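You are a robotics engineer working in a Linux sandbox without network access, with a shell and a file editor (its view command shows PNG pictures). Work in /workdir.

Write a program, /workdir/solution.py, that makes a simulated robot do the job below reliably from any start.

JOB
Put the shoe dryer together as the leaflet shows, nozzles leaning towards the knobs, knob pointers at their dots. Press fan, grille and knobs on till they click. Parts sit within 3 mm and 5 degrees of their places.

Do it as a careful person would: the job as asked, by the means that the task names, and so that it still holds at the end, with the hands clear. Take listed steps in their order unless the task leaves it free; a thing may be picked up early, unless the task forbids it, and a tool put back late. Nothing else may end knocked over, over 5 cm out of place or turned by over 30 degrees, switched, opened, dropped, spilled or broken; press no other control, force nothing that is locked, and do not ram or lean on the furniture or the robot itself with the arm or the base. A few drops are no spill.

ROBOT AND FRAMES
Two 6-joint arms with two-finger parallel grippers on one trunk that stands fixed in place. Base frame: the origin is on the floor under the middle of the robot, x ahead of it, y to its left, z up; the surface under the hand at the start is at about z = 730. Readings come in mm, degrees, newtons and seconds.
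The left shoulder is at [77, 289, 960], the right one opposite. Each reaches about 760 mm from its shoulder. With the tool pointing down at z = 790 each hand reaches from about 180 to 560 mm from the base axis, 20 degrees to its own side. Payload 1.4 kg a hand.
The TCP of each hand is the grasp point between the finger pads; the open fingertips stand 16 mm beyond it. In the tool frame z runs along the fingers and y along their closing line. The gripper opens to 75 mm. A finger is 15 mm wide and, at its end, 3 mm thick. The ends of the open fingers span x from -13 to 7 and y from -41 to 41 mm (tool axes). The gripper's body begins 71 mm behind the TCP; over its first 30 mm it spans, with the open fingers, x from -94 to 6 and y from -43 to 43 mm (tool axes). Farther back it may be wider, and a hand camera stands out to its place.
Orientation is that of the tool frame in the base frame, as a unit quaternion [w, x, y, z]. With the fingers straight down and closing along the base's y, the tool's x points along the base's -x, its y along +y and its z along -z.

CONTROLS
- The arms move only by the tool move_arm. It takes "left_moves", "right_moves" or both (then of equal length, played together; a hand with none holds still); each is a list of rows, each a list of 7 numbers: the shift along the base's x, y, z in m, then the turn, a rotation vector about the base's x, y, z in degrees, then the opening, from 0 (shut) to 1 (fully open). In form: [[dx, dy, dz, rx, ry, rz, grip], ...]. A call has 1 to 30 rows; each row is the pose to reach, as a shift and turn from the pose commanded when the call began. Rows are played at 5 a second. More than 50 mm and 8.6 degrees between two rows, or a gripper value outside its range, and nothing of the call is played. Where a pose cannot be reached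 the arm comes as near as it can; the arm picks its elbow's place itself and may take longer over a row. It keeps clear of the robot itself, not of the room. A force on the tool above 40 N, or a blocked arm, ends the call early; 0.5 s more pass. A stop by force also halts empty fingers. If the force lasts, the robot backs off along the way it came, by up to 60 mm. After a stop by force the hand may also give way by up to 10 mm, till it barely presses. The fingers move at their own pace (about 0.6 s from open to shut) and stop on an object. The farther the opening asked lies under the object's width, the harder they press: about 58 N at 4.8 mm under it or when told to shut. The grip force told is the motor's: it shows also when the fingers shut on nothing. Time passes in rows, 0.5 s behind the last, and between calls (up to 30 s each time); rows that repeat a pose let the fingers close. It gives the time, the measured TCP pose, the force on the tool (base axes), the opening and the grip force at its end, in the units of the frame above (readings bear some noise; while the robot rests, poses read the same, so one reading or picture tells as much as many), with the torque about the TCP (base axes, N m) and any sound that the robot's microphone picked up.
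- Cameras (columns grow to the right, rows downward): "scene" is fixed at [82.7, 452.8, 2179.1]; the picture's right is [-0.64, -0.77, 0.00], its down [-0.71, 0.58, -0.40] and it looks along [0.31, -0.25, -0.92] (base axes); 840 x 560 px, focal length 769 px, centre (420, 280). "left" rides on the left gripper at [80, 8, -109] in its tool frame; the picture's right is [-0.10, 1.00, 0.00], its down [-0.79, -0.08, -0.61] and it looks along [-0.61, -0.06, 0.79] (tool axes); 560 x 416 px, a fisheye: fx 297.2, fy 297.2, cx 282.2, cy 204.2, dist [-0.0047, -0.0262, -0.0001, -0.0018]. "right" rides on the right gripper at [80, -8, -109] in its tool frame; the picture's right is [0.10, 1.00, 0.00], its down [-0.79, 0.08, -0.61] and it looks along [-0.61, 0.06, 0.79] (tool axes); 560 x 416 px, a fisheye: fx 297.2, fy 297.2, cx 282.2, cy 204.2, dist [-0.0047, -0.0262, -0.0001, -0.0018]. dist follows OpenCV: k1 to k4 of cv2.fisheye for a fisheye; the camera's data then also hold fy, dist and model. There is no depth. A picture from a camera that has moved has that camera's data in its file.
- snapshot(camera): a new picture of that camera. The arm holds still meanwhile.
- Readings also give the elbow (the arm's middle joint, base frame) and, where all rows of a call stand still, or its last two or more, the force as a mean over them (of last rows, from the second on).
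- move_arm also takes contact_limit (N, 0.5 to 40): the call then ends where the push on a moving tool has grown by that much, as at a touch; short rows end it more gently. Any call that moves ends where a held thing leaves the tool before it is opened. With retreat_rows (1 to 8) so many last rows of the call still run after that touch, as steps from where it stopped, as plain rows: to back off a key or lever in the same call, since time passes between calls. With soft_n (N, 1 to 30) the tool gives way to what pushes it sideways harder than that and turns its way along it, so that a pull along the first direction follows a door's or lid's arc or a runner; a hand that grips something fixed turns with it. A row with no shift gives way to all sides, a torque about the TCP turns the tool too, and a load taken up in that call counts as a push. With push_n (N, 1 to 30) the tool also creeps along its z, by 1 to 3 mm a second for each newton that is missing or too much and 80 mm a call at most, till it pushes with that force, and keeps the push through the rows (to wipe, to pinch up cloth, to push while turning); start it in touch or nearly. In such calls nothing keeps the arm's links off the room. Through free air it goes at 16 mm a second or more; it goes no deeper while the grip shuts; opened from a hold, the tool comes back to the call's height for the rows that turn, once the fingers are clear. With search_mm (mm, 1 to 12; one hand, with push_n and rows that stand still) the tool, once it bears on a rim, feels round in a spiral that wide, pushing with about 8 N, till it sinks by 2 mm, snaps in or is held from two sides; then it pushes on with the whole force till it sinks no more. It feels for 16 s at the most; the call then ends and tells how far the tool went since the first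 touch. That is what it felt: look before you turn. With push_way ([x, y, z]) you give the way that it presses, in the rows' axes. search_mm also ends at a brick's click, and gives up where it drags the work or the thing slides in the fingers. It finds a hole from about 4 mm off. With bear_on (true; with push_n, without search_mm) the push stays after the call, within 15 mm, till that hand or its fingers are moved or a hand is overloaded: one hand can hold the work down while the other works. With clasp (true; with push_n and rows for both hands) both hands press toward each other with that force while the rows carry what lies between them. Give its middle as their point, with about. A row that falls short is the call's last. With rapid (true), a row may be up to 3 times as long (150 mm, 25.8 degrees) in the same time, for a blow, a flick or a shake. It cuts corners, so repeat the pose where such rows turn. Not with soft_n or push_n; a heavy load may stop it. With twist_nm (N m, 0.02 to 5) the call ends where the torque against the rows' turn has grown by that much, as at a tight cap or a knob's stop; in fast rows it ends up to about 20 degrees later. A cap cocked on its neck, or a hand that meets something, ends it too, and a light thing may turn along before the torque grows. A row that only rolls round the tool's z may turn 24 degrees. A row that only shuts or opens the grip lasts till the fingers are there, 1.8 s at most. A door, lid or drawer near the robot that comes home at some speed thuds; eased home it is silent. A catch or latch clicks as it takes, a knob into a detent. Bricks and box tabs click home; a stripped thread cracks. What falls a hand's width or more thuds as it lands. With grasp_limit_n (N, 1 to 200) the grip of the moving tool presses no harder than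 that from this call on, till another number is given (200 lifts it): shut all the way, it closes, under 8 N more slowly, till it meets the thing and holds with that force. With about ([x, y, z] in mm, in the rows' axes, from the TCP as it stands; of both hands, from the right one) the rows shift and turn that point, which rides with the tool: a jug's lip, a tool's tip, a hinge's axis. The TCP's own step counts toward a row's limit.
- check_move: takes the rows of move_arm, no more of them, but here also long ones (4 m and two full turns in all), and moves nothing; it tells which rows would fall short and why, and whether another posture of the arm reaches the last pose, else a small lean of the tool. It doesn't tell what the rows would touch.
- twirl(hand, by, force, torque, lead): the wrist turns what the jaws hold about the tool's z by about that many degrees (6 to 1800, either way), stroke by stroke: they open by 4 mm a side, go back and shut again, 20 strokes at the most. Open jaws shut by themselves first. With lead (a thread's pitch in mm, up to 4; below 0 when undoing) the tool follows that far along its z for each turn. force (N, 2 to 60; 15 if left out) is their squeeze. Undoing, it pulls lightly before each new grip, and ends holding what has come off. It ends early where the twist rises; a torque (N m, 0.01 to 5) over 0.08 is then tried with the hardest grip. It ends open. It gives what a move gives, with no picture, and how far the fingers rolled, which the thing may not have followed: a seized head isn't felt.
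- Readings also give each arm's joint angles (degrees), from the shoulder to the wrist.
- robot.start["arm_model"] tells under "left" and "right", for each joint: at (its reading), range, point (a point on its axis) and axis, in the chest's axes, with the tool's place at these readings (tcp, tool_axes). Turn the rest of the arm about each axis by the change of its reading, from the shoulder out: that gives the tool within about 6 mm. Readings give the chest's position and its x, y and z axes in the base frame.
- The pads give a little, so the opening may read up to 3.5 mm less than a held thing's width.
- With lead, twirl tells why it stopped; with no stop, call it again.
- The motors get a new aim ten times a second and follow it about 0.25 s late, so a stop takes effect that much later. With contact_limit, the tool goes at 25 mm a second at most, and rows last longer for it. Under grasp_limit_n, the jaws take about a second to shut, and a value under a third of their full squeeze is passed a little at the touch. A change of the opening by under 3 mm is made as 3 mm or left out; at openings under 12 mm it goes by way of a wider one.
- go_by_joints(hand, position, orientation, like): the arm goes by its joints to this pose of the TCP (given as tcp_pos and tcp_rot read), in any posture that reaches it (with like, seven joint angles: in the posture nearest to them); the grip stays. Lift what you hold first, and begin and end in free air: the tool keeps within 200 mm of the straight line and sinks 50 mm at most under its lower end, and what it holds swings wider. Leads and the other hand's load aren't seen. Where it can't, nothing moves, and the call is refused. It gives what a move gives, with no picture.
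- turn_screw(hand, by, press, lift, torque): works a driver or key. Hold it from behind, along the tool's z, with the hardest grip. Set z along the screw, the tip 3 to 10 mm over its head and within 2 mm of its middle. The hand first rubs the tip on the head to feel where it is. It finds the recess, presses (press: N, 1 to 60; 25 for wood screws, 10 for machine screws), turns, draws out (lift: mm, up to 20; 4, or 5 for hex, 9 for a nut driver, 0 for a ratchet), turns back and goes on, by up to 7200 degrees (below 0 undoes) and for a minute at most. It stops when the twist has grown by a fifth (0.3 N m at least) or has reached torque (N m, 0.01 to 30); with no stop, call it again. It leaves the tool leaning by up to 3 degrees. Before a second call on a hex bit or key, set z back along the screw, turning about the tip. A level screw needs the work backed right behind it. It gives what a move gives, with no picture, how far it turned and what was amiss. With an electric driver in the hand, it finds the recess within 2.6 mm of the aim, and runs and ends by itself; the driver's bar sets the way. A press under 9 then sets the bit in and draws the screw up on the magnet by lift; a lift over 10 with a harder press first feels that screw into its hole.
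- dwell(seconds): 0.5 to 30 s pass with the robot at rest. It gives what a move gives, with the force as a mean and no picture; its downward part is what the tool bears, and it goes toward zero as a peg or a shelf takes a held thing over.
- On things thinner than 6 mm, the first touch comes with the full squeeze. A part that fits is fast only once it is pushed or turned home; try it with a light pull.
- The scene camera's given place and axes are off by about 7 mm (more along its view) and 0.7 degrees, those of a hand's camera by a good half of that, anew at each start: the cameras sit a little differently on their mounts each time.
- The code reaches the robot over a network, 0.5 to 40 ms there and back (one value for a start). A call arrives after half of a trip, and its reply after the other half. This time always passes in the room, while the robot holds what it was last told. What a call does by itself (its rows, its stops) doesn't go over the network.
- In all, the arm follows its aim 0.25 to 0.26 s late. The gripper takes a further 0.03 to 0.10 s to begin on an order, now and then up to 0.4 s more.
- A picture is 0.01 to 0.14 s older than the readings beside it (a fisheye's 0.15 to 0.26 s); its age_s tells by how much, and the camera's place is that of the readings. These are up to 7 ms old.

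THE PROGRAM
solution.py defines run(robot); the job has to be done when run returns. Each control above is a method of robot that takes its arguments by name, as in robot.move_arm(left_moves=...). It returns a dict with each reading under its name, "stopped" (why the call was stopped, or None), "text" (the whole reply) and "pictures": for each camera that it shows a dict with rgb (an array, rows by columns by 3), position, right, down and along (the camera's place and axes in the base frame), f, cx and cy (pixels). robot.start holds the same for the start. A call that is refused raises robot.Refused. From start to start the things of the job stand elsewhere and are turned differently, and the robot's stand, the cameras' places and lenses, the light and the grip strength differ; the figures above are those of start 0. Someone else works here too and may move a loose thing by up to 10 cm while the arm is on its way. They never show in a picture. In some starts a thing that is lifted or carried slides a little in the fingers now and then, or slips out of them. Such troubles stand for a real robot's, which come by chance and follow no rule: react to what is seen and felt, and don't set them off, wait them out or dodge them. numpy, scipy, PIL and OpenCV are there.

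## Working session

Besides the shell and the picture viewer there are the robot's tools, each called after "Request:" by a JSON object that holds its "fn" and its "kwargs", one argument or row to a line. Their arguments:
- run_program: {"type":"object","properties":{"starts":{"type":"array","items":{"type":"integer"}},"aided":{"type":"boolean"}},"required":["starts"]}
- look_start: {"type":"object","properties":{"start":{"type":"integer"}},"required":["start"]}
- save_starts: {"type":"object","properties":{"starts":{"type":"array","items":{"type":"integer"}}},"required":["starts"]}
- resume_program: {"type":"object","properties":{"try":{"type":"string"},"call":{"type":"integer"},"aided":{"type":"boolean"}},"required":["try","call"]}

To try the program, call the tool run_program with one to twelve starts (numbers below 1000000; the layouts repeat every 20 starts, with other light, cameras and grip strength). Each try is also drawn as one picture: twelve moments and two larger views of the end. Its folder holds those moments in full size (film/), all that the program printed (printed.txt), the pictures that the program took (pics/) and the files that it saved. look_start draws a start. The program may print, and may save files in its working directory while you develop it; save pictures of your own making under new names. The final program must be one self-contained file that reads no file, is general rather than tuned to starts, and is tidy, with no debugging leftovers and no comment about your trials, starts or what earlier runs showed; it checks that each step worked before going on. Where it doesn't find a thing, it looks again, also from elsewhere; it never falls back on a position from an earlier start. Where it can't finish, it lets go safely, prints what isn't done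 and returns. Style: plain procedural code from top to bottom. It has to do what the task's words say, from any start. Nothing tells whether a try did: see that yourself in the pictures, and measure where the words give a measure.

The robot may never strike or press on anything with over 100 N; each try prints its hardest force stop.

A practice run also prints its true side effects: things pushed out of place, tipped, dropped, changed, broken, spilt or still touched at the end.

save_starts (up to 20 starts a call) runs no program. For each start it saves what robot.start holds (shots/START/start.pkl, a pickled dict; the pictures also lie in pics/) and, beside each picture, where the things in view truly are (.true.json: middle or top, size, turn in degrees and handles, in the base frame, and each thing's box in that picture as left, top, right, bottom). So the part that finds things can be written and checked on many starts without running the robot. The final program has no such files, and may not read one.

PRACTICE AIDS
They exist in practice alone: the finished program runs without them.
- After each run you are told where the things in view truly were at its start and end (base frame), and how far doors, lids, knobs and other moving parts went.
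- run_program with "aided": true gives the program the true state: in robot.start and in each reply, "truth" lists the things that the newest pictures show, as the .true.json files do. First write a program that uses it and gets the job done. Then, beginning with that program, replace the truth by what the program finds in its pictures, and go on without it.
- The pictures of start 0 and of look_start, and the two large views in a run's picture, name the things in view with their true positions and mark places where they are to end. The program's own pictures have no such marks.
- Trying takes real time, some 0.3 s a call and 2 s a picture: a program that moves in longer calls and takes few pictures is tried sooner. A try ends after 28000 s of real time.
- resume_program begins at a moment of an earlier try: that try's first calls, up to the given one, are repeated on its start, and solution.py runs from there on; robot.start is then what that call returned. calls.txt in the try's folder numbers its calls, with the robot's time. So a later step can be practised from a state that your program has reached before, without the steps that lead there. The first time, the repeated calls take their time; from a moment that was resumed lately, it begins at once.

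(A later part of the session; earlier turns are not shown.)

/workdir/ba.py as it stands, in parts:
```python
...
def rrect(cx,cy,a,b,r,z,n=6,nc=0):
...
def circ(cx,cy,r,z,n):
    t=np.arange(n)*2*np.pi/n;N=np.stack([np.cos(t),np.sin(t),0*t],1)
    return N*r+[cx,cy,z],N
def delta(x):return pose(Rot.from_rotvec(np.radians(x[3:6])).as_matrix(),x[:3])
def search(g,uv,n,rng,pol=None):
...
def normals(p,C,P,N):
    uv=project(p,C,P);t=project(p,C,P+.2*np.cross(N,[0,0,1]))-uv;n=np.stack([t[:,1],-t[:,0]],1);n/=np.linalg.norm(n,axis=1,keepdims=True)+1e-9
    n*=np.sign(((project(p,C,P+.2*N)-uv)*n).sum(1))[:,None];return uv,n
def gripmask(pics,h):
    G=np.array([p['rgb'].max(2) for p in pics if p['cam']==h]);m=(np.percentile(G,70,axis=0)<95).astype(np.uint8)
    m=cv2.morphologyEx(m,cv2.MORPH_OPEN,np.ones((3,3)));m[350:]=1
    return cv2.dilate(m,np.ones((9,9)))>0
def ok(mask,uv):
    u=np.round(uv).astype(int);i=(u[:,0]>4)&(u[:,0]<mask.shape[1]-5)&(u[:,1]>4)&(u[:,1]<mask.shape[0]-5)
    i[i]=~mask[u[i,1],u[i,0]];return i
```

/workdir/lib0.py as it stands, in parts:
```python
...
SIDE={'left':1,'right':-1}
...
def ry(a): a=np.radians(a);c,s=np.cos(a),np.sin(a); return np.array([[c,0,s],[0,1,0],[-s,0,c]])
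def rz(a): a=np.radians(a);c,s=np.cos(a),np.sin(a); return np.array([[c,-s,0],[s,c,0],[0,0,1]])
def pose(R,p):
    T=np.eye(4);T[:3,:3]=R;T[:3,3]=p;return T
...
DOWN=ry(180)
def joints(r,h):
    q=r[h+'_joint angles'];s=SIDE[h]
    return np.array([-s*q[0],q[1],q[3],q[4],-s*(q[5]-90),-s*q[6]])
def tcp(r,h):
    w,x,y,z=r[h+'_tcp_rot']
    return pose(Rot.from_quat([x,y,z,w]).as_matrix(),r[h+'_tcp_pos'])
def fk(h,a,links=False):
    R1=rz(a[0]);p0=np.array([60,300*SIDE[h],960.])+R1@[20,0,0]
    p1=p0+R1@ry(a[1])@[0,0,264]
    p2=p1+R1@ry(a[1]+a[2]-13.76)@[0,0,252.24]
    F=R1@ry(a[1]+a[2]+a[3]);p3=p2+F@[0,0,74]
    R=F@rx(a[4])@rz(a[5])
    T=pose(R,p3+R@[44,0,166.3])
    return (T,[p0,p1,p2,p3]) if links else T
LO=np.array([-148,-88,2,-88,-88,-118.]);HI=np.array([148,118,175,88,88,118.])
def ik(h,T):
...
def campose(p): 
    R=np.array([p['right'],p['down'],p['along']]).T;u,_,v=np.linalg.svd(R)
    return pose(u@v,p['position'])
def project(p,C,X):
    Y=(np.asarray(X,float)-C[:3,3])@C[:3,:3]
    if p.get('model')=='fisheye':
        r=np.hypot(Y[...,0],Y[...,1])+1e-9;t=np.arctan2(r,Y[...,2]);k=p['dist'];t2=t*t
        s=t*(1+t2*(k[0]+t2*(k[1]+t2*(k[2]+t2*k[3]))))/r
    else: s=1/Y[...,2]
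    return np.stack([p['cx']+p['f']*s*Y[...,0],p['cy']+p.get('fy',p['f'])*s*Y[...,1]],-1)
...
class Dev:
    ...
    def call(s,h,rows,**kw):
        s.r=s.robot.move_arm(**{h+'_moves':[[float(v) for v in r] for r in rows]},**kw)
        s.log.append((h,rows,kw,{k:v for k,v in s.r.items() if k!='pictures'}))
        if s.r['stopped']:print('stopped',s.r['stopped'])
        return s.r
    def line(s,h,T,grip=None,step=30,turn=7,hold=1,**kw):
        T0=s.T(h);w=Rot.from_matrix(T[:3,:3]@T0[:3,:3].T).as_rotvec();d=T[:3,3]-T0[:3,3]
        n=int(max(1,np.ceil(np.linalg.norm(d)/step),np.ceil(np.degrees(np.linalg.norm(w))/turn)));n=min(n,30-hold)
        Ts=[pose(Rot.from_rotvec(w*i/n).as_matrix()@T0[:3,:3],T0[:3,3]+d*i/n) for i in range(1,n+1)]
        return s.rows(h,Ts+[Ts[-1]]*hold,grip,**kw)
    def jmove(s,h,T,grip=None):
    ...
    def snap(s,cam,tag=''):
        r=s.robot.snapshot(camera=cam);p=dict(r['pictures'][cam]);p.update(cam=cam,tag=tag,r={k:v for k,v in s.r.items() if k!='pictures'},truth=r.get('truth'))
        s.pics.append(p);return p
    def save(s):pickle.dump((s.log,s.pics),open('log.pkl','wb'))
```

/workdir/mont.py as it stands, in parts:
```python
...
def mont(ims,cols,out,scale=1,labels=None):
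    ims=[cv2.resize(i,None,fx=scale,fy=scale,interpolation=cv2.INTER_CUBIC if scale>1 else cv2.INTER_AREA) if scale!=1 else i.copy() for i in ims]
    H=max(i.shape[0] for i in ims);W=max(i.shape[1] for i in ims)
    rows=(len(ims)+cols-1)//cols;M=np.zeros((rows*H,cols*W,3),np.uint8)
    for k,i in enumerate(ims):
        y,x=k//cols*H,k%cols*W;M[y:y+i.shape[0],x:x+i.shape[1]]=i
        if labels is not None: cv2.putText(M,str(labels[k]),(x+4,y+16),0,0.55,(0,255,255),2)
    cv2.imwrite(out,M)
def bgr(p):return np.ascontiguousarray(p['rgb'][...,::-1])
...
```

```bash
cd /workdir; cat > dyn1.py <<'E'
from mont import *
log,pics=pickle.load(open('runs/005_start9/log.pkl','rb'))
st=pickle.load(open('shots/9/start.pkl','rb'))
cmd={h:tcp(st,h) for h in SIDE};prev={h:joints(st,h) for h in SIDE};out={h:[] for h in SIDE}
for k,(h,rows,kw,r) in enumerate(log):
    if rows:
        v=np.array(rows[-1]);cmd[h]=pose(Rot.from_rotvec(np.radians(v[3:6])).as_matrix()@cmd[h][:3,:3],cmd[h][:3,3]+1000*v[:3])
    a=ik(h,cmd[h]);q=joints(r,h)
    if a is not None: out[h].append((k,a-q,q-prev[h],tcp(r,h)[:3,3]-cmd[h][:3,3],r[h+'_ft_force'],r[h+'_gripper_width'],tcp(r,h)[:3,3]))
    prev[h]=q
for o in out['right'][:14]+out['right'][36:40]:print(o[0],o[1],np.sign(o[2]).astype(int),o[3])
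print()
for o in out['left'][-106:-2:2]:print(o[0],o[1],o[6],o[4],o[5])
E
python3 dyn1.py
```

```text
1 [-0.04 -0.41 -0.16  0.07 -0.4  -0.35] [-1 -1 -1  1 -1 -1] [-0.7 -0.5 -2.2]
2 [-0.13 -0.26  0.31 -0.42 -0.42 -0.38] [ 1 -1  1 -1 -1 -1] [-0.39 -0.39 -0.13]
3 [-0.05  0.26 -0.45  0.59 -0.07  0.23] [-1  1 -1  1 -1  1] [-0.06  0.15 -0.28]
4 [ 0.14  0.11 -0.06 -0.09  0.08 -0.43] [ 1  1 -1  1  1 -1] [ 0.22 -0.82 -0.11]
5 [-0.12  0.16 -0.01  0.23 -0.51 -0.23] [-1  1 -1  1 -1 -1] [ 0.83 -0.1   1.35]
6 [ 0.14 -0.44  0.34 -0.32  0.36  0.16] [ 1 -1  1 -1  1  1] [-0.   -0.03 -1.27]
7 [-0.13  0.36 -0.45  0.23 -0.34  0.28] [-1  1 -1  1 -1  1] [-0.51  0.08  0.88]
8 [ 0.19 -0.24  0.23 -0.38  0.37 -0.11] [ 1 -1  1 -1  1 -1] [-0.32 -0.42 -1.1 ]
9 [ 0.15 -0.43  0.24 -0.28 -0.28  0.16] [ 1 -1  1 -1 -1  1] [ 0.97 -1.61 -1.47]
10 [ 0.09  0.28 -0.2  -0.38  0.06 -0.26] [ 1  1 -1 -1  1 -1] [-0.56 -1.97  0.9 ]
11 [ 0.12  0.35 -0.29  0.2  -0.44 -0.28] [-1  1 -1  1 -1 -1] [-0.5  -2.29  0.98]
12 [ 0.15 -0.44  0.4  -0.49  0.16  0.32] [ 1 -1  1 -1 -1  1] [-0.05 -1.07 -1.5 ]
13 [ 0.14  0.11  0.15 -0.12  0.36  0.03] [ 1  1 -1  1  1  1] [-0.09  0.46  0.97]
14 [ 0.12  0.72 -0.64  0.73  0.03  0.22] [-1  1 -1  1 -1  1] [ 1.05 -0.64  2.54]
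37 [-0.2  -0.81  0.76 -0.23  0.19 -0.15] [-1 -1  1  1  1  1] [ 0.23  3.38 -2.45]
38 [-0.2  -0.4   0.45  0.03 -0.22 -0.21] [-1 -1  1  1 -1 -1] [ 1.73 -0.82  0.15]
183 [-0.1  -0.2   0.15  0.03 -0.12 -0.11] [-1 -1  1  0 -1 -1] [ 0.73 -0.52 -0.05]
184 [-0.1  -0.2   0.15  0.03 -0.12 -0.11] [0 0 0 0 0 0] [ 0.73 -0.42 -0.05]

77 [-0.19 -0.24 -0.06 -0.16 -0.16 -0.17] [467.9  61.3 897.3] [0.7, -0.9, -0.1] 56.1
79 [-0.19 -0.24  0.34 -0.46 -0.16 -0.17] [468.7  61.4 899.5] [0.0, 1.5, -0.4] 18.9
81 [-0.09 -0.04 -0.26  0.04  0.04 -0.07] [468.6  61.5 898.4] [-1.2, -0.1, 0.0] 74.7
83 [-0.08 -0.02  0.31 -0.07  0.05  0.04] [471.7  60.3 901.3] [-4.8, 1.6, -1.4] 74.7
85 [ 0.03  0.23 -0.08  0.16  0.07  0.15] [473.   59.7 901.4] [-1.6, 1.1, -0.5] 74.7
87 [ 0.14 -0.08  0.37 -0.17  0.08  0.16] [474.6  58.5 901.2] [-6.6, 3.3, -2.2] 74.7
89 [ 0.06  0.14  0.13 -0.06  0.1   0.27] [477.2  59.1 901.6] [-2.3, 1.0, -0.5] 74.7
91 [ 0.04 -0.68  0.87 -0.57  0.08  0.16] [475.1  59.8 898.3] [1.4, -0.2, 1.0] 74.7
93 [ 0.03 -1.17  1.52 -1.04  0.17  0.05] [472.8  59.9 897. ] [2.5, -0.8, 0.8] 74.7
95 [-0.08 -0.82  0.81 -0.67  0.05 -0.06] [470.2  60.9 896.4] [2.2, -1.4, 1.0] 74.7
97 [-0.09 -0.94  0.94 -0.66  0.14 -0.17] [468.9  61.2 896.6] [1.0, 0.0, 0.3] 74.7
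99 [-0.21 -0.73  0.61 -0.53  0.12 -0.19] [466.8  61.9 896.3] [2.0, -1.2, -0.4] 74.7
101 [-0.12 -0.81  0.53 -0.48  0.11 -0.2 ] [464.6  61.5 896.1] [3.3, -0.9, 0.7] 74.7
103 [-0.14 -1.06  1.22 -0.9   0.09 -0.32] [463.2  61.7 896.7] [2.2, -1.0, 0.3] 74.7
105 [-0.15 -0.89  0.86 -0.71  0.08 -0.23] [460.8  61.1 897. ] [1.5, -0.5, 0.5] 74.7
107 [-0.04 -0.26  0.32 -0.2   0.09 -0.12] [462.9  60.3 899.1] [-1.4, 1.1, -0.3] 74.7
109 [-0.02  0.09  0.23 -0.08  0.01 -0.  ] [465.5  59.8 901.5] [-2.1, 0.2, -0.3] 74.7
111 [0.09 0.17 0.01 0.07 0.12 0.11] [467.1  59.2 901.2] [-1.7, 0.5, -0.5] 74.7
113 [ 0.11  0.06  0.24 -0.16  0.04  0.13] [468.7  59.3 901.5] [-2.1, 1.5, -0.6] 74.7
115 [ 0.21 -0.24  0.86 -0.51  0.06  0.23] [469.1  60.2 901.5] [2.5, -1.6, -0.4] 74.7
117 [ 0.22 -0.62  1.07 -0.64  0.09  0.23] [468.7  62.  899.6] [5.3, -3.0, 1.4] 74.7
119 [ 0.22 -0.8   0.76 -0.56  0.12  0.34] [467.8  64.4 896.6] [1.4, -1.5, 1.0] 74.7
121 [ 0.23 -0.67  0.63 -0.58  0.15  0.34] [467.2  66.5 896.9] [2.6, -1.6, 0.4] 74.7
123 [ 0.02 -0.4   0.16 -0.26  0.12  0.24] [467.8  66.1 897.5] [-1.1, 0.4, 0.2] 74.7
125 [ 0.02 -0.02  0.37 -0.24  0.19  0.03] [469.4  64.  900.9] [-1.5, 1.2, 0.1] 74.7
127 [-0.09 -0.14  0.66 -0.31  0.16 -0.07] [470.2  62.  901.7] [-2.8, 1.7, -1.0] 74.7
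129 [-0.09  0.06  0.34 -0.16  0.14 -0.17] [470.   60.6 901.7] [-1.7, 0.6, -1.6] 74.7
131 [-0.1   0.17  0.09 -0.11  0.11 -0.18] [469.7  58.9 901.8] [-0.7, 0.0, -0.1] 74.7
133 [-0.1   0.09  0.31 -0.14  0.09 -0.18] [469.9  56.8 901.6] [-2.2, 1.6, -1.0] 74.7
135 [-0.2   0.12  0.32 -0.17  0.06 -0.28] [470.   55.5 901.9] [0.6, 1.5, 0.8] 74.7
137 [-0.2   0.26  0.09 -0.07  0.03 -0.28] [469.7  53.2 901.8] [-1.6, 0.5, -0.2] 74.7
139 [-0.   -0.18  0.92 -0.47  0.06 -0.08] [469.9  53.6 902.1] [-1.1, -0.5, 0.0] 74.7
141 [ 0.1  -0.61  1.21 -0.74  0.09  0.02] [469.2  54.9 900. ] [1.5, -0.5, 1.0] 74.7
143 [ 0.2  -1.03  1.29 -0.91  0.11  0.22] [467.9  56.4 896.9] [1.6, -1.2, 0.0] 74.7
145 [ 0.21 -1.04  1.04 -0.76  0.14  0.23] [467.9  58.9 895.9] [-0.1, -0.3, -1.1] 74.7
147 [ 0.21 -0.96  0.43 -0.24  0.14  0.23] [467.8  58.9 896.1] [-0.9, -0.6, -0.4] 74.7
149 [ 0.11 -0.77  0.61 -0.31  0.04  0.13] [468.4  59.1 900.2] [-5.1, 2.8, -0.9] 74.7
151 [ 0.21 -0.67  0.87 -0.37  0.14  0.23] [468.3  57.7 904.2] [-4.3, 2.5, -1.1] 74.7
153 [ 0.11 -0.46  0.61 -0.12  0.14  0.13] [469.1  58.6 906.3] [-2.6, 0.5, -1.3] 74.7
155 [ 0.11 -0.57  0.77 -0.47  0.04  0.13] [468.7  58.8 904.6] [2.3, -1.0, 0.7] 74.7
157 [ 0.11 -0.57  0.51 -0.51  0.14  0.13] [467.5  59.4 901.2] [2.3, -2.3, 0.4] 74.7
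159 [ 0.21 -0.66  0.63 -0.54  0.14  0.23] [467.7  58.9 899.3] [4.4, -2.1, 0.5] 74.7
161 [ 0.31 -0.74  0.84 -0.66  0.14  0.23] [467.5  58.3 897.4] [3.1, -2.3, 0.9] 74.7
163 [ 0.11 -0.71  0.72 -0.68  0.14  0.13] [467.6  59.8 894.7] [2.1, -1.0, -0.4] 74.7
165 [ 0.11 -0.68  0.7  -0.49  0.14  0.13] [468.2  59.4 893.3] [1.0, -1.1, -0.1] 74.7
167 [ 0.11 -0.83  0.96 -0.79  0.04  0.13] [467.8  59.5 891.3] [-0.7, 0.3, -0.2] 74.7
169 [ 0.31 -0.78  1.   -0.79  0.14  0.23] [467.4  57.9 890.4] [6.6, -3.4, 1.8] 74.7
171 [ 0.11 -0.73  0.36 -0.29  0.14  0.13] [468.   59.5 889.7] [-1.2, -0.1, -0.2] 74.7
173 [ 0.21 -0.58  0.2  -0.09  0.14  0.13] [467.9  58.7 892.1] [3.2, -1.9, 0.3] 74.7
175 [ 0.11 -0.51  0.22  0.02  0.14  0.13] [468.8  59.2 894.7] [0.6, -0.2, -1.5] 74.7
177 [ 0.11 -0.44  0.54 -0.16  0.14  0.13] [469.1  58.9 898.6] [0.0, 0.6, -0.9] 74.7
179 [ 0.11 -0.44  0.54 -0.16  0.14  0.13] [469.2  58.9 898.7] [-1.2, -0.1, -0.4] 74.7
```

```bash
cd /workdir; cat > ba2.py <<'E'
from ba import *
names='sx sa sb wx wr cx cy ca cb kx ky r0 r1 dx dr hz ho1 ho2 hi1 hi2 cz co1 co2 ci1 ci2 bz bx0 bx1 by0 by1 lx0 lx1 ly0 ly1 ly2 rx0 rx1 ry0 ry1 qx qy0 qy1'.split()
m0=np.array([49,11.23,15.23,21,38.8,17,58,18.3,6.32,-57,32,14.43,16.46,-36.1,2.45, -30,21,25,12,16, -41,26,14,19,7, -55,-203,112,-382,382, -7,80,200,275,350,-5,90,-215,-340,-111,279,343.])
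def model(m):
    v=dict(zip(names,m));L=[]
    for s in(1,-1):
        for t in(1,-1):L.append((*rrect(t*v['sx'],s*98,v['sa'],v['sb'],3.5,0,4),1))
        L.append((*rrect(v['cx'],s*v['cy'],v['ca'],v['cb'],3,0,4),1))
        L.append((*circ(v['kx'],s*v['ky'],v['r0'],0,16),-1));L.append((*circ(v['kx'],s*v['ky'],v['r1'],0,16),1));L.append((*circ(v['dx'],s*v['ky'],v['dr'],0,4),1))
    L.append((*circ(v['wx'],0,v['wr'],0,32),1))
    H=[(v[a],v[b]) for a in('lx0','lx1') for b in('ly0','ly1','ly2')]+[(v[a],v[b]) for a in('rx0','rx1') for b in('ry0','ry1')]
    for x,y in H:
        L.append((*rrect(x,y,v['ho1'],v['ho2'],3,v['hz'],3),-1));L.append((*rrect(x,y,v['hi1'],v['hi2'],3,v['hz'],3),1))
    for y in(v['qy0'],v['qy1']):
        L.append((*rrect(v['qx'],y,v['co1'],v['co2'],3,v['cz'],3),-1));L.append((*rrect(v['qx'],y,v['ci1'],v['ci2'],3,v['cz'],3),1))
    L.append((*rrect((v['bx0']+v['bx1'])/2,(v['by0']+v['by1'])/2,(v['bx1']-v['bx0'])/2,(v['by1']-v['by0'])/2,5,v['bz'],24),-1))
    return np.vstack([l[0] for l in L]),np.vstack([l[1] for l in L]),np.concatenate([[l[2]]*len(l[0]) for l in L])
def hidden(C,P):
    c=C[:3,3];t=(0-P[:,2])/(c[2]-P[:,2]);out=np.zeros(len(P),bool)
    for k in(.0,.3,.6,1):
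        q=P+(c-P)*(t*k)[:,None];out|=(abs(q[:,0])<88)&(abs(q[:,1])<140)&(P[:,2]<-1)
    return out
def gray(p):
    r=p['rgb'].astype(np.float32);return cv2.GaussianBlur(r.min(2),(0,0),.7),cv2.GaussianBlur(r[...,0],(0,0),.7)
def measure(p,G,C,P,N,pol,rng,mask):
    uv,n=normals(p,C,P,N);k=ok(mask,uv)&~hidden(C,P);off=np.zeros(len(P));st=off.copy()
    for g,sel in((G[0],k&(P[:,2]>-1)),(G[1],k&(P[:,2]<-1))):
        if sel.any():off[sel],st[sel]=search(g,uv[sel],n[sel],rng,pol[sel])
    k&=st>8;return k,uv[k]+off[k,None]*n[k],n[k]
def fitcam(p,G,C,P,N,pol,mask,rngs):
    for rng in rngs:
        k,t,n=measure(p,G,C,P,N,pol,rng,mask)
        r=least_squares(lambda x:np.r_[((project(p,C@delta(x),P[k])-t)*n).sum(1),x*.02],np.zeros(6),loss='cauchy',f_scale=rng/5,max_nfev=8);C=C@delta(r.x)
    return C,(abs(r.fun[:-6])<.5).sum(),k.sum()
def coarse(p,G,C,P,N,pol,mask):
    gb=cv2.GaussianBlur(G[0]*.5+G[1]*.5,(0,0),1.5);gx,gy=cv2.Sobel(gb,-1,1,0)/8*~mask,cv2.Sobel(gb,-1,0,1)/8*~mask
    best=(-1e9,);S=np.stack(np.meshgrid(np.arange(-36,37,2),np.arange(-36,37,2)),-1).reshape(-1,1,2)
    for th in(-4,-2,0,2,4):
      for dz in(-10,0,10):
        C1=C@delta([0,0,dz,0,0,th]);uv,n=normals(p,C1,P,N);k=ok(mask,uv)&~hidden(C1,P)&(P[:,2]>-1);u=np.clip(np.round(uv[k]).astype(int)+S,0,[559,415])
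        sc=np.clip((gx[u[...,1],u[...,0]]*n[k,0]+gy[u[...,1],u[...,0]]*n[k,1])*pol[k],-6,6).sum(1);j=sc.argmax()
        if sc[j]>best[0]:best=(sc[j],C1@delta([0,0,0,np.degrees(S[j,0,1]/297),-np.degrees(S[j,0,0]/297),0]))
    return best[1]
if __name__=='__main__':
    log,pics=pickle.load(open('runs/005_start9/log.pkl','rb'));masks={h:gripmask(pics,h) for h in SIDE}
    B=pose(rz(0),[500,82,796]);P,N,pol=model(m0);Cs={};G={};good=[]
    for i,p in enumerate(pics):
        if p['cam']=='scene' or p['tag']:continue
        G[i]=gray(p);C=coarse(p,G[i],inv(B)@campose(p),P,N,pol,masks[p['cam']]);s=P[:,2]>-1
        Cs[i],n,k=fitcam(p,G[i],C,P[s],N[s],pol[s],masks[p['cam']],[5,3,2,1.5])
        if n>130 and n>.85*k:good.append(i)
    print(len(good),good)
    m=m0.copy()
    for it,rng in enumerate([8,6,4,3,2,1.5,1.5]):
        P,N,pol=model(m);obs={i:measure(pics[i],G[i],Cs[i],P,N,pol,rng,masks[pics[i]['cam']]) for i in good}
        def res(x):
            P=model(m+x)[0];return np.concatenate([((project(pics[i],Cs[i],P[obs[i][0]])-obs[i][1])*obs[i][2]).sum(1) for i in good])
        r=least_squares(res,np.zeros(len(m)),loss='cauchy',f_scale=rng/5,max_nfev=10);m=m+r.x;P,N,pol=model(m)
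        if it>2:
            for i in good:Cs[i]=fitcam(pics[i],G[i],Cs[i],P,N,pol,masks[pics[i]['cam']],[1.5])[0]
        print(it,len(r.fun),np.median(abs(r.fun)).round(3))
    print(dict(zip(names,m.round(2).tolist())))
    pickle.dump((Cs,m,good),open('tmp/ba2.pkl','wb'))
    ims=[]
    for i in(good[3],good[-4]):
        im=cv2.resize(bgr(pics[i]),None,fx=3,fy=3,interpolation=cv2.INTER_CUBIC)
        for u in project(pics[i],Cs[i],P):cv2.circle(im,(int(u[0]*3+1),int(u[1]*3+1)),1,(255,0,255),-1)
        ims.append(im[:700])
    mont(ims,1,'tmp/a.png')
E
time python3 ba2.py
```

```text
18 [15, 27, 30, 37, 38, 46, 48, 49, 52, 54, 56, 58, 59, 60, 66, 67, 68, 71]
0 5747 0.167
1 5755 0.136
2 5684 0.129
3 5609 0.124
4 5545 0.116
5 5509 0.115
6 5510 0.115
{'sx': 49.08, 'sa': 11.12, 'sb': 15.12, 'wx': 21.04, 'wr': 38.65, 'cx': 16.99, 'cy': 58.03, 'ca': 18.16, 'cb': 6.19, 'kx': -57.0, 'ky': 32.02, 'r0': 14.29, 'r1': 16.57, 'dx': -36.02, 'dr': 2.26, 'hz': -37.9, 'ho1': 21.34, 'ho2': 25.29, 'hi1': 11.65, 'hi2': 15.66, 'cz': -46.26, 'co1': 26.18, 'co2': 14.5, 'ci1': 18.79, 'ci2': 6.59, 'bz': -58.81, 'bx0': -195.41, 'bx1': 124.42, 'by0': -390.04, 'by1': 391.12, 'lx0': -5.99, 'lx1': 79.23, 'ly0': 195.2, 'ly1': 270.32, 'ly2': 345.58, 'rx0': -5.99, 'rx1': 89.1, 'ry0': -214.94, 'ry1': -339.72, 'qx': -106.08, 'qy0': 280.53, 'qy1': 345.75}
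real	0m13.860s
user	0m17.345s
sys	0m0.314s
```

View /workdir/tmp/a.png

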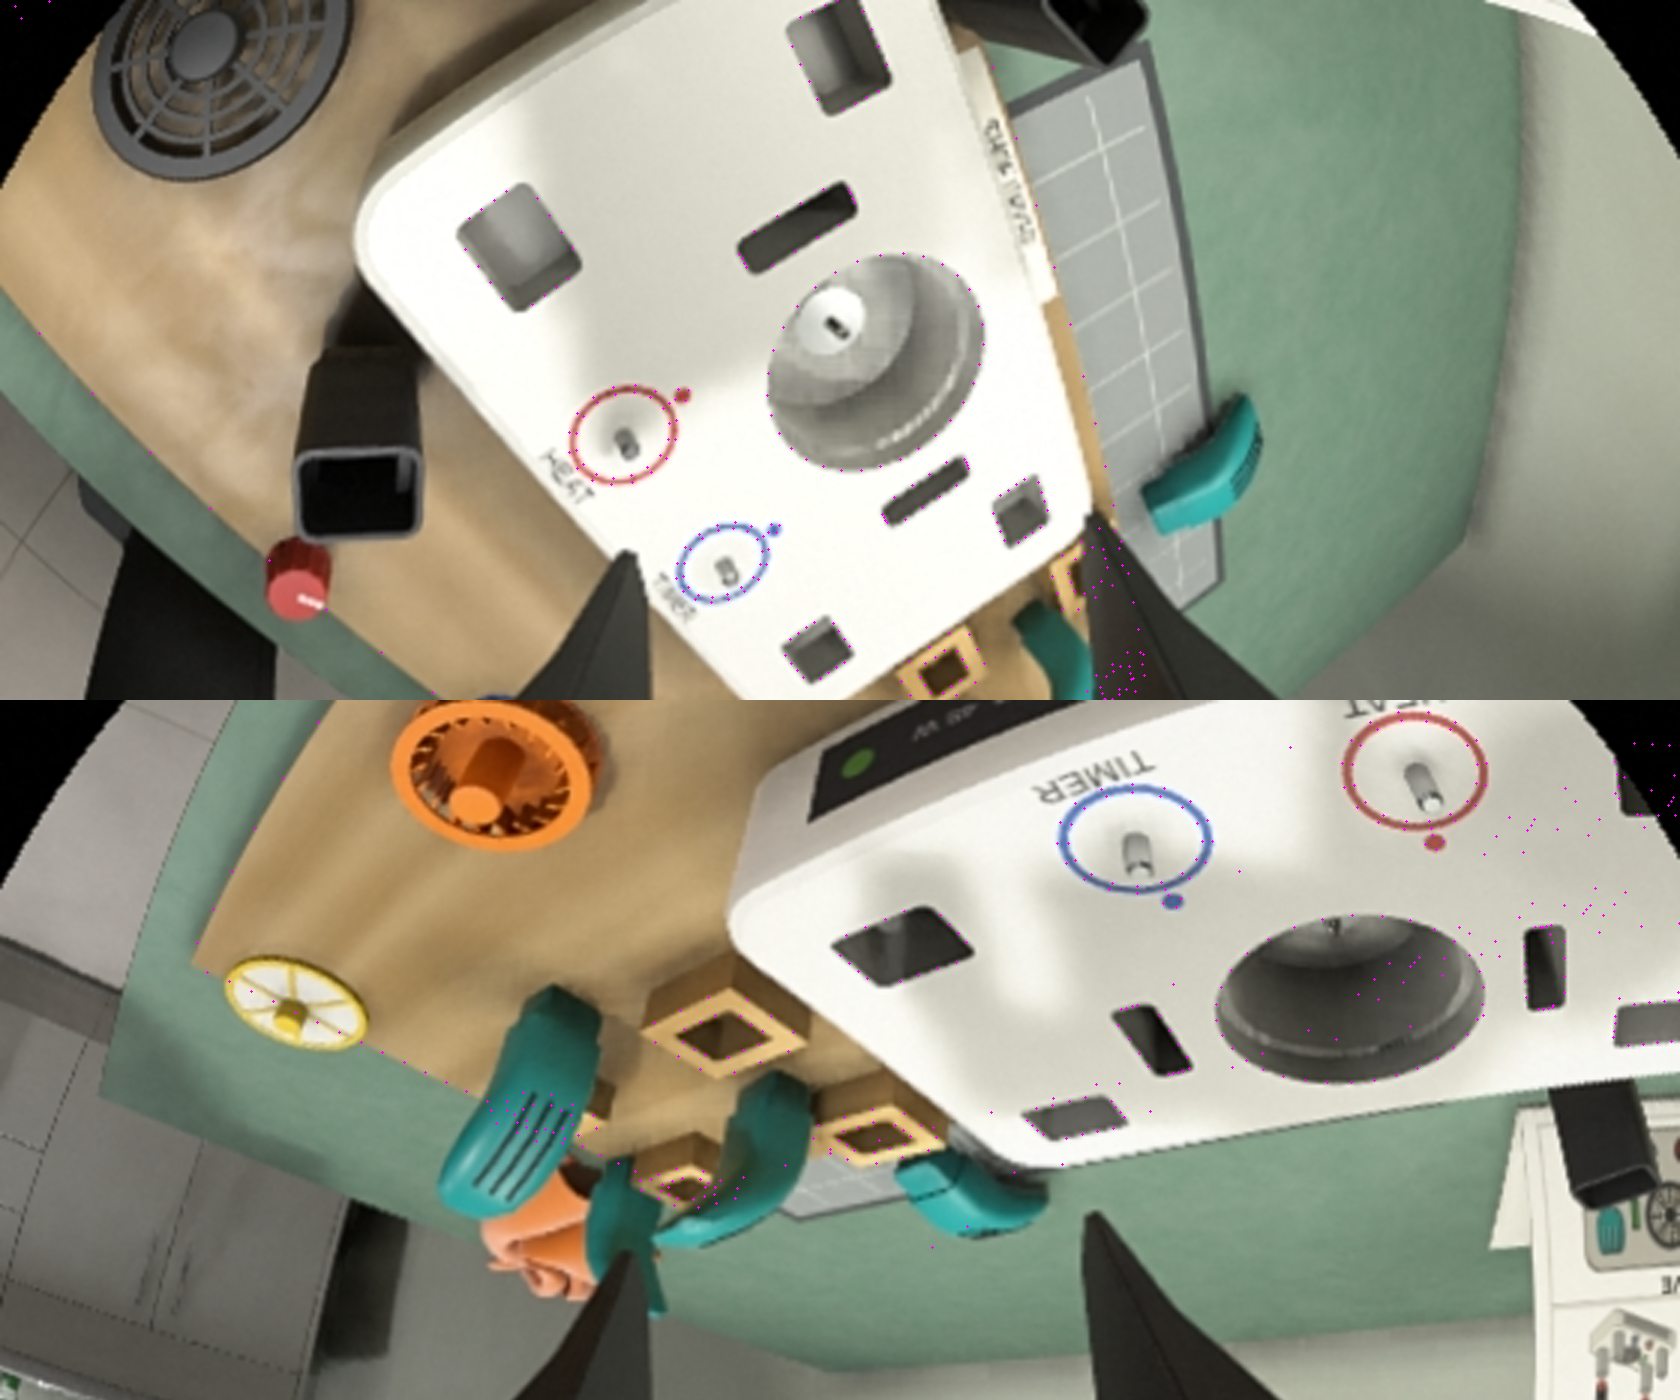

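```bash
cd /workdir; cat > kin2.py <<'E'
from ba2 import *
log,pics=pickle.load(open('runs/005_start9/log.pkl','rb'));Cs,m,good=pickle.load(open('tmp/ba2.pkl','rb'));masks={h:gripmask(pics,h) for h in SIDE}
P,N,pol=model(m)
def pred(x,i):
    p=pics[i];h=p['cam'];o=x[4:16] if h=='left' else x[16:28];a=joints(p['r'],h)
    return inv(pose(rz(x[3]),x[:3]))@fk(h,a+o[:6])@inv(fk(h,a))@campose(p)@delta(o[6:])
def res(x):
    out=[]
    for i in good:
        E=inv(pred(x,i))@Cs[i];out.append(np.r_[E[:3,3],np.degrees(Rot.from_matrix(E[:3,:3]).as_rotvec())*3])
    for o in(x[4:16],x[16:28]):out.append(o*np.r_[[.2]*6,[.3]*3,[3]*3])
    return np.concatenate(out)
x=np.zeros(28);x[:4]=[500,82,800,0]
for it in range(2):
    x=least_squares(res,x,loss='soft_l1').x;good=[];ns={}
    for i in Cs:
        Cs[i],n,k=fitcam(pics[i],gray(pics[i]),pred(x,i),P,N,pol,masks[pics[i]['cam']],[8,5,3,2,1.5,1.5]);ns[i]=n
        if n>100 and n>.7*k:good.append(i)
    print(len(good),x[:4],x[4:16],x[16:],sep='\n')
r=res(x)[:6*len(good)].reshape(-1,6);print(r.std(0),np.median(abs(r),0))
pickle.dump((Cs,m,good,x),open('tmp/kin2.pkl','wb'))
E
time python3 kin2.py
cat > kin3.py <<'E'
from ba2 import *
log,pics=pickle.load(open('runs/005_start9/log.pkl','rb'));Cs,m,good,x0=pickle.load(open('tmp/kin2.pkl','rb'))
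def grav(h,a):
    def U(a):
        T,L=fk(h,a,True);return (1.5*(L[0][2]+L[1][2])/2+1.2*(L[1][2]*.4+L[2][2]*.6)+.4*L[3][2]+.9*(T@[-30,0,-100,1])[2])*9.81e-3
    return np.array([(U(a+np.eye(6)[j]*.01)-U(a))/np.radians(.01) for j in range(6)])
dirs={}
for i in good:
    p=pics[i];h=p['cam'];k=[j for j,l in enumerate(log) if l[3]['time']==p['r']['time']][0]
    dirs[i]=np.sign(joints(p['r'],h)-joints(log[k-1][3],h))
for h in SIDE:
  g=[i for i in good if pics[i]['cam']==h];A={i:joints(pics[i]['r'],h) for i in g};Gv={i:grav(h,A[i]) for i in g}
  for name,feats in [('offs',[]),('grav',['g']),('sign g',['s']),('dir',['d']),('gain',['a']),('grav+dir',['g','d']),('grav+sign',['g','s']),('geo',['geo']),('all',['g','s','d','a','geo'])]:
    def res(x):
        out=[]
        for i in g:
            p=pics[i];a=A[i];o=x[6:12].copy();F={'g':Gv[i],'s':np.tanh(Gv[i]/.05),'d':dirs[i],'a':(a-[0,40,70,50,0,0])/50,'geo':np.zeros(6)}
            for j,f in enumerate(feats):o=o+x[18+6*j:24+6*j]*F[f]
            T=fk(h,a+o)
            if 'geo' in feats:
                e=x[-6:];L=fk(h,a+o,True)[1];T[:3,3]+=e[0]*(L[1]-L[0])/264+e[1]*(L[2]-L[1])/252+e[2]*(L[3]-L[2])/74+rz(a[0])@[e[3],e[4],0]
            E=inv(inv(pose(Rot.from_rotvec(np.radians(x[3:6])).as_matrix(),x[:3]))@T@inv(fk(h,a))@campose(p)@delta(x[12:18]))@Cs[i]
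            out.append(np.r_[E[:3,3],np.degrees(Rot.from_matrix(E[:3,:3]).as_rotvec())*3])
        return np.concatenate(out+[x[3:6]*[10,10,.1],x[6:]*.05])
    x=np.zeros(18+6*len(feats));x[:3]=x0[:3];r=least_squares(res,x,loss='soft_l1',f_scale=.5)
    print(h,name,r.fun[:6*len(g)].reshape(-1,6).std(0),r.x[18:] if name!='offs' else r.x)
E
python3 kin3.py
```

```text
60
[494.87  91.58 798.74  -0.03]
[ 0.05 -0.01  0.67  0.49 -0.4   0.25 -2.3  -2.86 -1.21  0.12  0.18  0.21]
[ 0.5   0.28 -0.43  0.79  1.36 -4.01  0.13 -1.3  -2.93  0.12 -0.19 -0.16]
60
[494.7   92.11 798.43   0.14]
[ 0.05 -0.17  0.75  0.56 -0.27  0.11 -2.54 -3.16 -1.14  0.07  0.18  0.22]
[ 0.75  0.04  0.38  0.1   1.26 -3.9   0.57  0.67 -2.33  0.06 -0.19 -0.2 ]
[0.96 0.86 1.07 0.68 0.7  0.54] [0.51 0.61 0.67 0.46 0.51 0.34]
left offs [0.65 0.64 0.64 0.35 0.49 0.41] [487.66  81.79 794.9   -0.28   0.63  -1.24  -1.1    0.23   0.88   0.52   0.17  -2.26   2.97  -3.15  -1.09   0.08  -1.27   2.11]
left grav [0.63 0.59 0.51 0.3  0.45 0.33] [-0.   -0.05  0.06 -0.45 -0.58 -1.52]
left sign g [0.62 0.59 0.63 0.32 0.43 0.36] [-0.   -0.18 -0.49 -3.48 -0.09 -0.12]
left dir [0.63 0.51 0.45 0.28 0.35 0.29] [-0.13  0.03 -0.01 -0.03 -0.1  -0.05]
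left gain [0.61 0.52 0.5  0.26 0.39 0.34] [-0.21  0.21 -0.05 -0.32 -0.35 -0.07]
left grav+dir [0.61 0.47 0.38 0.24 0.34 0.24] [-0.   -0.03  0.02 -0.36 -0.6  -0.07 -0.12 -0.01 -0.01 -0.01 -0.05 -0.05]
left grav+sign [0.6  0.59 0.51 0.29 0.43 0.36] [ 0.   -0.05  0.07 -0.44 -0.44  3.41  0.    0.13 -0.57 -0.7  -0.04 -0.37]
left geo [0.59 0.53 0.53 0.35 0.47 0.4 ] [ 0.58 -0.09 -0.67 -2.35 -0.62  0.  ]
left all [0.53 0.42 0.32 0.24 0.27 0.24] [-0.    0.22 -0.48  0.67  0.6   2.07  0.   -1.43  0.89 -0.57 -0.09 -0.25 -0.11  0.01 -0.    0.   -0.04 -0.04  0.08  1.4  -0.22 -0.76 -0.33  0.03  1.03  3.66  2.01 -6.21
 -0.33  0.  ]
right offs [0.79 0.6  0.46 0.42 0.57 0.44] [494.58  90.09 798.57   0.24   0.28   0.04   0.39  -0.08   0.59   0.06   0.9   -3.97   0.05   0.94  -2.6    0.06  -0.18  -0.24]
right grav [0.77 0.6  0.38 0.29 0.49 0.37] [-0.   -0.04  0.08 -0.38 -0.43 -0.63]
right sign g [0.75 0.6  0.46 0.35 0.55 0.41] [ 0.   -0.01 -0.3  -0.11 -0.04 -0.08]
right dir [0.62 0.31 0.37 0.37 0.51 0.35] [-0.14 -0.07 -0.1  -0.04 -0.07 -0.02]
right gain [0.69 0.5  0.43 0.29 0.5  0.35] [-0.19  0.01 -0.25 -0.36 -0.29 -0.04]
right grav+dir [0.59 0.3  0.35 0.25 0.44 0.27] [ 0.   -0.05  0.02 -0.3  -0.52 -0.24 -0.13 -0.1  -0.09 -0.02 -0.04 -0.03]
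right grav+sign [0.75 0.59 0.38 0.29 0.48 0.33] [ 0.   -0.04  0.05 -0.27 -0.6   6.42  0.    0.27 -0.4  -0.05  0.06 -0.53]
right geo [0.76 0.47 0.43 0.45 0.57 0.42] [-0.13 -1.38  0.91 -0.98 -0.63  0.  ]
right all [0.52 0.32 0.37 0.23 0.44 0.24] [-0.   -0.02 -0.07  0.34  0.07  3.61 -0.    0.21 -0.3  -0.1  -0.01 -0.32 -0.13 -0.08 -0.06 -0.02 -0.02 -0.03  0.02 -0.21 -0.47 -0.64 -0.26  0.    1.74  0.74  0.61 -1.26
 -0.37  0.  ]
real	0m8.043s
user	0m8.659s
sys	0m0.084s
```

```bash
cd /workdir
cat > solution.py <<'E'
import sys,os,time
sys.path.insert(0,'/workdir')
from lib0 import *
def lookat(h,target,dist,az,el,avoid):
    v=np.array([np.cos(np.radians(az))*np.cos(np.radians(el)),np.sin(np.radians(az))*np.cos(np.radians(el)),-np.sin(np.radians(el))])
    best=None
    for roll in range(-180,180,20):
        e=np.array([-.3,0,.954]);R0=Rot.align_vectors([v],[e])[0].as_matrix();R=Rot.from_rotvec(v*np.radians(roll)).as_matrix()@R0
        T=pose(R,np.array(target)-v*dist-R@[80,0,-109]);a=ik(h,T)
        if a is None:continue
        low=min((T@[x,y,z,1])[2] for x,y,z in [(0,41,16),(0,-41,16),(100,0,-100),(-94,60,-71),(-94,-60,-71)])
        if low<avoid:continue
        m=min((a-LO).min(),(HI-a).min(),25)-abs(a[5])*.05
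        if best is None or m>best[0]:best=(m,T)
    return None if best is None or best[0]<0 else best[1]
def run(robot):
    d=Dev(robot);t=time.time()
    d.jmove('left',pose(DOWN,[230,480,1000]));d.jmove('right',pose(DOWN,[230,-480,1000]));d.snap('scene')
    for h in ['right','left']:
        s=SIDE[h]
        for (x,y,z,yaw,tilt) in [(420,40,900,0,10),(400,40,900,70,0),(400,40,900,-70,0),(480,0,900,0,25),(400,180*s,960,0,0),(430,100*s,930,-40*s,20)]:
            if d.jmove(h,pose(rz(yaw)@ry(-tilt)@DOWN,[x,y,z])):d.snap(h,'cal')
        d.jmove(h,pose(ry(-5)@DOWN,[395,48,850]))
        for g in (1,.8,.6,.4,.2,0):
            d.call(h,[[0,0,0,0,0,0,g]]*3);d.snap(h,'grip')
        d.call(h,[[0,0,0,0,0,0,1]]*3)
        d.jmove(h,pose(DOWN,[330,150*s,960]))
        d.jmove(h,pose(DOWN,[230,480*s,1000]))
    for yaw in (-60,-20,20,60,100,140):
        T=pose(rz(yaw)@DOWN,[380+44*-np.cos(np.radians(yaw)),-90+44*-np.sin(np.radians(yaw)),940])
        if not d.jmove('right',T):continue
        if yaw==-60:
            d.jmove('left',lookat('left',[380,-90,1030],330,-80,5,880))
        d.snap('left','other')
    d.jmove('left',pose(DOWN,[230,480,1000]));d.jmove('right',pose(DOWN,[300,-300,980]))
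    for h,tg,name in [('right',[409,-228,784],'nozzle'),('right',[617,-242,745],'lying'),('right',[214,-196,750],'fan'),('right',[273,-325,748],'filter'),('left',[225,181,750],'grille'),('left',[331,526,748],'duct'),('left',[283,83,750],'knob'),('left',[215,415,763],'cart')]:
        n=0
        for az,el in [(0,85),(0,45),(60,45),(120,45),(180,45),(240,45),(300,45),(30,60),(150,60),(270,60)]:
            T=lookat(h,tg,230,az,el,835 if name in('duct','lying','fan','filter','cart') else 855) if True else None
            if T is None:T=lookat(h,tg,280,az,el+10,850)
            if T is None or n>=6:continue
            a0=joints(d.r,h);a=ik(h,T)
            U=d.T(h);U[2,3]+=60
            if ik(h,U) is not None:d.line(h,U)
            U=T.copy();U[2,3]+=60
            if ik(h,U) is not None:d.jmove(h,U)
            d.jmove(h,T);d.snap(h,name);n+=1
        U=d.T(h);U[2,3]+=60
        if ik(h,U) is not None:d.line(h,U)
        d.jmove(h,pose(DOWN,[260,350*SIDE[h],1000]))
    d.save();print(time.time()-t)
E
```

```text
(no output)
```

Request:
{"fn": "run_program", "kwargs": {
  "starts": [5],
  "aided": true
}}

```text
start 5: the program ran to its end; ended at 378 s after 249 calls; force stops 0; side effects: none; picture: runs/006_start5/film.png
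truly, at the start (base frame, mm): long duct middle [463.0, 429.0, 792.0], turned 0.0 degrees; dryer nozzle middle [523.0, -104.0, 784.0], turned 86.0 degrees; long duct middle [313.0, 227.0, 792.0], turned -56.0 degrees; dryer nozzle middle [617.0, -242.0, 741.0], turned 105.0 degrees; long duct middle [559.0, 149.0, 781.0], turned 81.0 degrees; dryer nozzle middle [409.0, -228.0, 784.0], turned 172.0 degrees; long duct middle [331.0, 526.0, 748.0], turned -116.0 degrees; dryer nozzle middle [379.0, -299.0, 786.0], turned -90.0 degrees; short duct middle [348.0, 295.0, 780.0], turned -167.0 degrees; charcoal cartridge middle [215.0, 415.0, 763.0], turned 162.0 degrees; short duct middle [541.0, 301.0, 769.0], turned -6.0 degrees; charcoal cartridge middle [438.0, 209.0, 763.0], turned -155.0 degrees; dust filter middle [273.0, -325.0, 748.0], turned 172.0 degrees; heat knob middle [283.0, 83.0, 750.0], turned 160.0 degrees; timer knob middle [217.0, -16.0, 750.0], turned -119.0 degrees; fan wheel middle [214.0, -196.0, 753.0], turned 21.0 degrees
truly, at the end (base frame, mm): long duct middle [463.0, 429.0, 792.0], turned 0.0 degrees; dryer nozzle middle [523.0, -104.0, 784.0], turned 86.0 degrees; long duct middle [313.0, 227.0, 792.0], turned -56.0 degrees; dryer nozzle middle [617.0, -242.0, 741.0], turned 105.0 degrees; long duct middle [559.0, 149.0, 781.0], turned 81.0 degrees; dryer nozzle middle [409.0, -228.0, 784.0], turned 172.0 degrees; long duct middle [331.0, 526.0, 748.0], turned -116.0 degrees; dryer nozzle middle [379.0, -299.0, 786.0], turned -90.0 degrees; short duct middle [348.0, 295.0, 780.0], turned -167.0 degrees; charcoal cartridge middle [215.0, 415.0, 763.0], turned 162.0 degrees; short duct middle [541.0, 301.0, 769.0], turned -6.0 degrees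; charcoal cartridge middle [438.0, 209.0, 763.0], turned -155.0 degrees; dust filter middle [273.0, -325.0, 748.0], turned 172.0 degrees; heat knob middle [283.0, 83.0, 750.0], turned 160.0 degrees; timer knob middle [217.0, -16.0, 750.0], turned -119.0 degrees; fan wheel middle [214.0, -196.0, 753.0], turned 21.0 degrees
unreachable [400.  40. 900.]
128.70455956459045
```

```bash
cd /workdir; python3 - <<'E'
from mont import *
log,pics=pickle.load(open('runs/006_start5/log.pkl','rb'))
print([(i,p['tag']) for i,p in enumerate(pics) if i==0 or pics[i-1]['tag']!=p['tag']])
idx=[i for i,p in enumerate(pics) if p['tag']=='other']
mont([bgr(pics[i])[:290,80:480] for i in idx],3,'tmp/a.png',1.4,idx)
idx=[i for i,p in enumerate(pics) if p['tag'] not in('other','','cal','grip')]
ims=[]
tg=dict([('nozzle',[409,-228,784]),('lying',[617,-242,745]),('fan',[214,-196,750]),('filter',[273,-325,748]),('grille',[225,181,750]),('duct',[331,526,748]),('knob',[283,83,750]),('cart',[215,415,763])])
for i in idx:
    p=pics[i];u=project(p,campose(p),tg[p['tag']]).astype(int);w=40 if p['tag'] in('knob','cart') else 70
    ims.append(cv2.resize(cv2.getRectSubPix(bgr(p),(2*w,2*w),(float(u[0]),float(u[1]))),(230,230),interpolation=cv2.INTER_CUBIC))
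mont(ims,7,'tmp/b.png',1,idx)
E
```

```text
[(0, ''), (1, 'cal'), (6, 'grip'), (12, 'cal'), (18, 'grip'), (24, 'other'), (30, 'nozzle'), (36, 'lying'), (40, 'fan'), (46, 'filter'), (52, 'grille'), (58, 'duct'), (64, 'knob'), (70, 'cart')]
```

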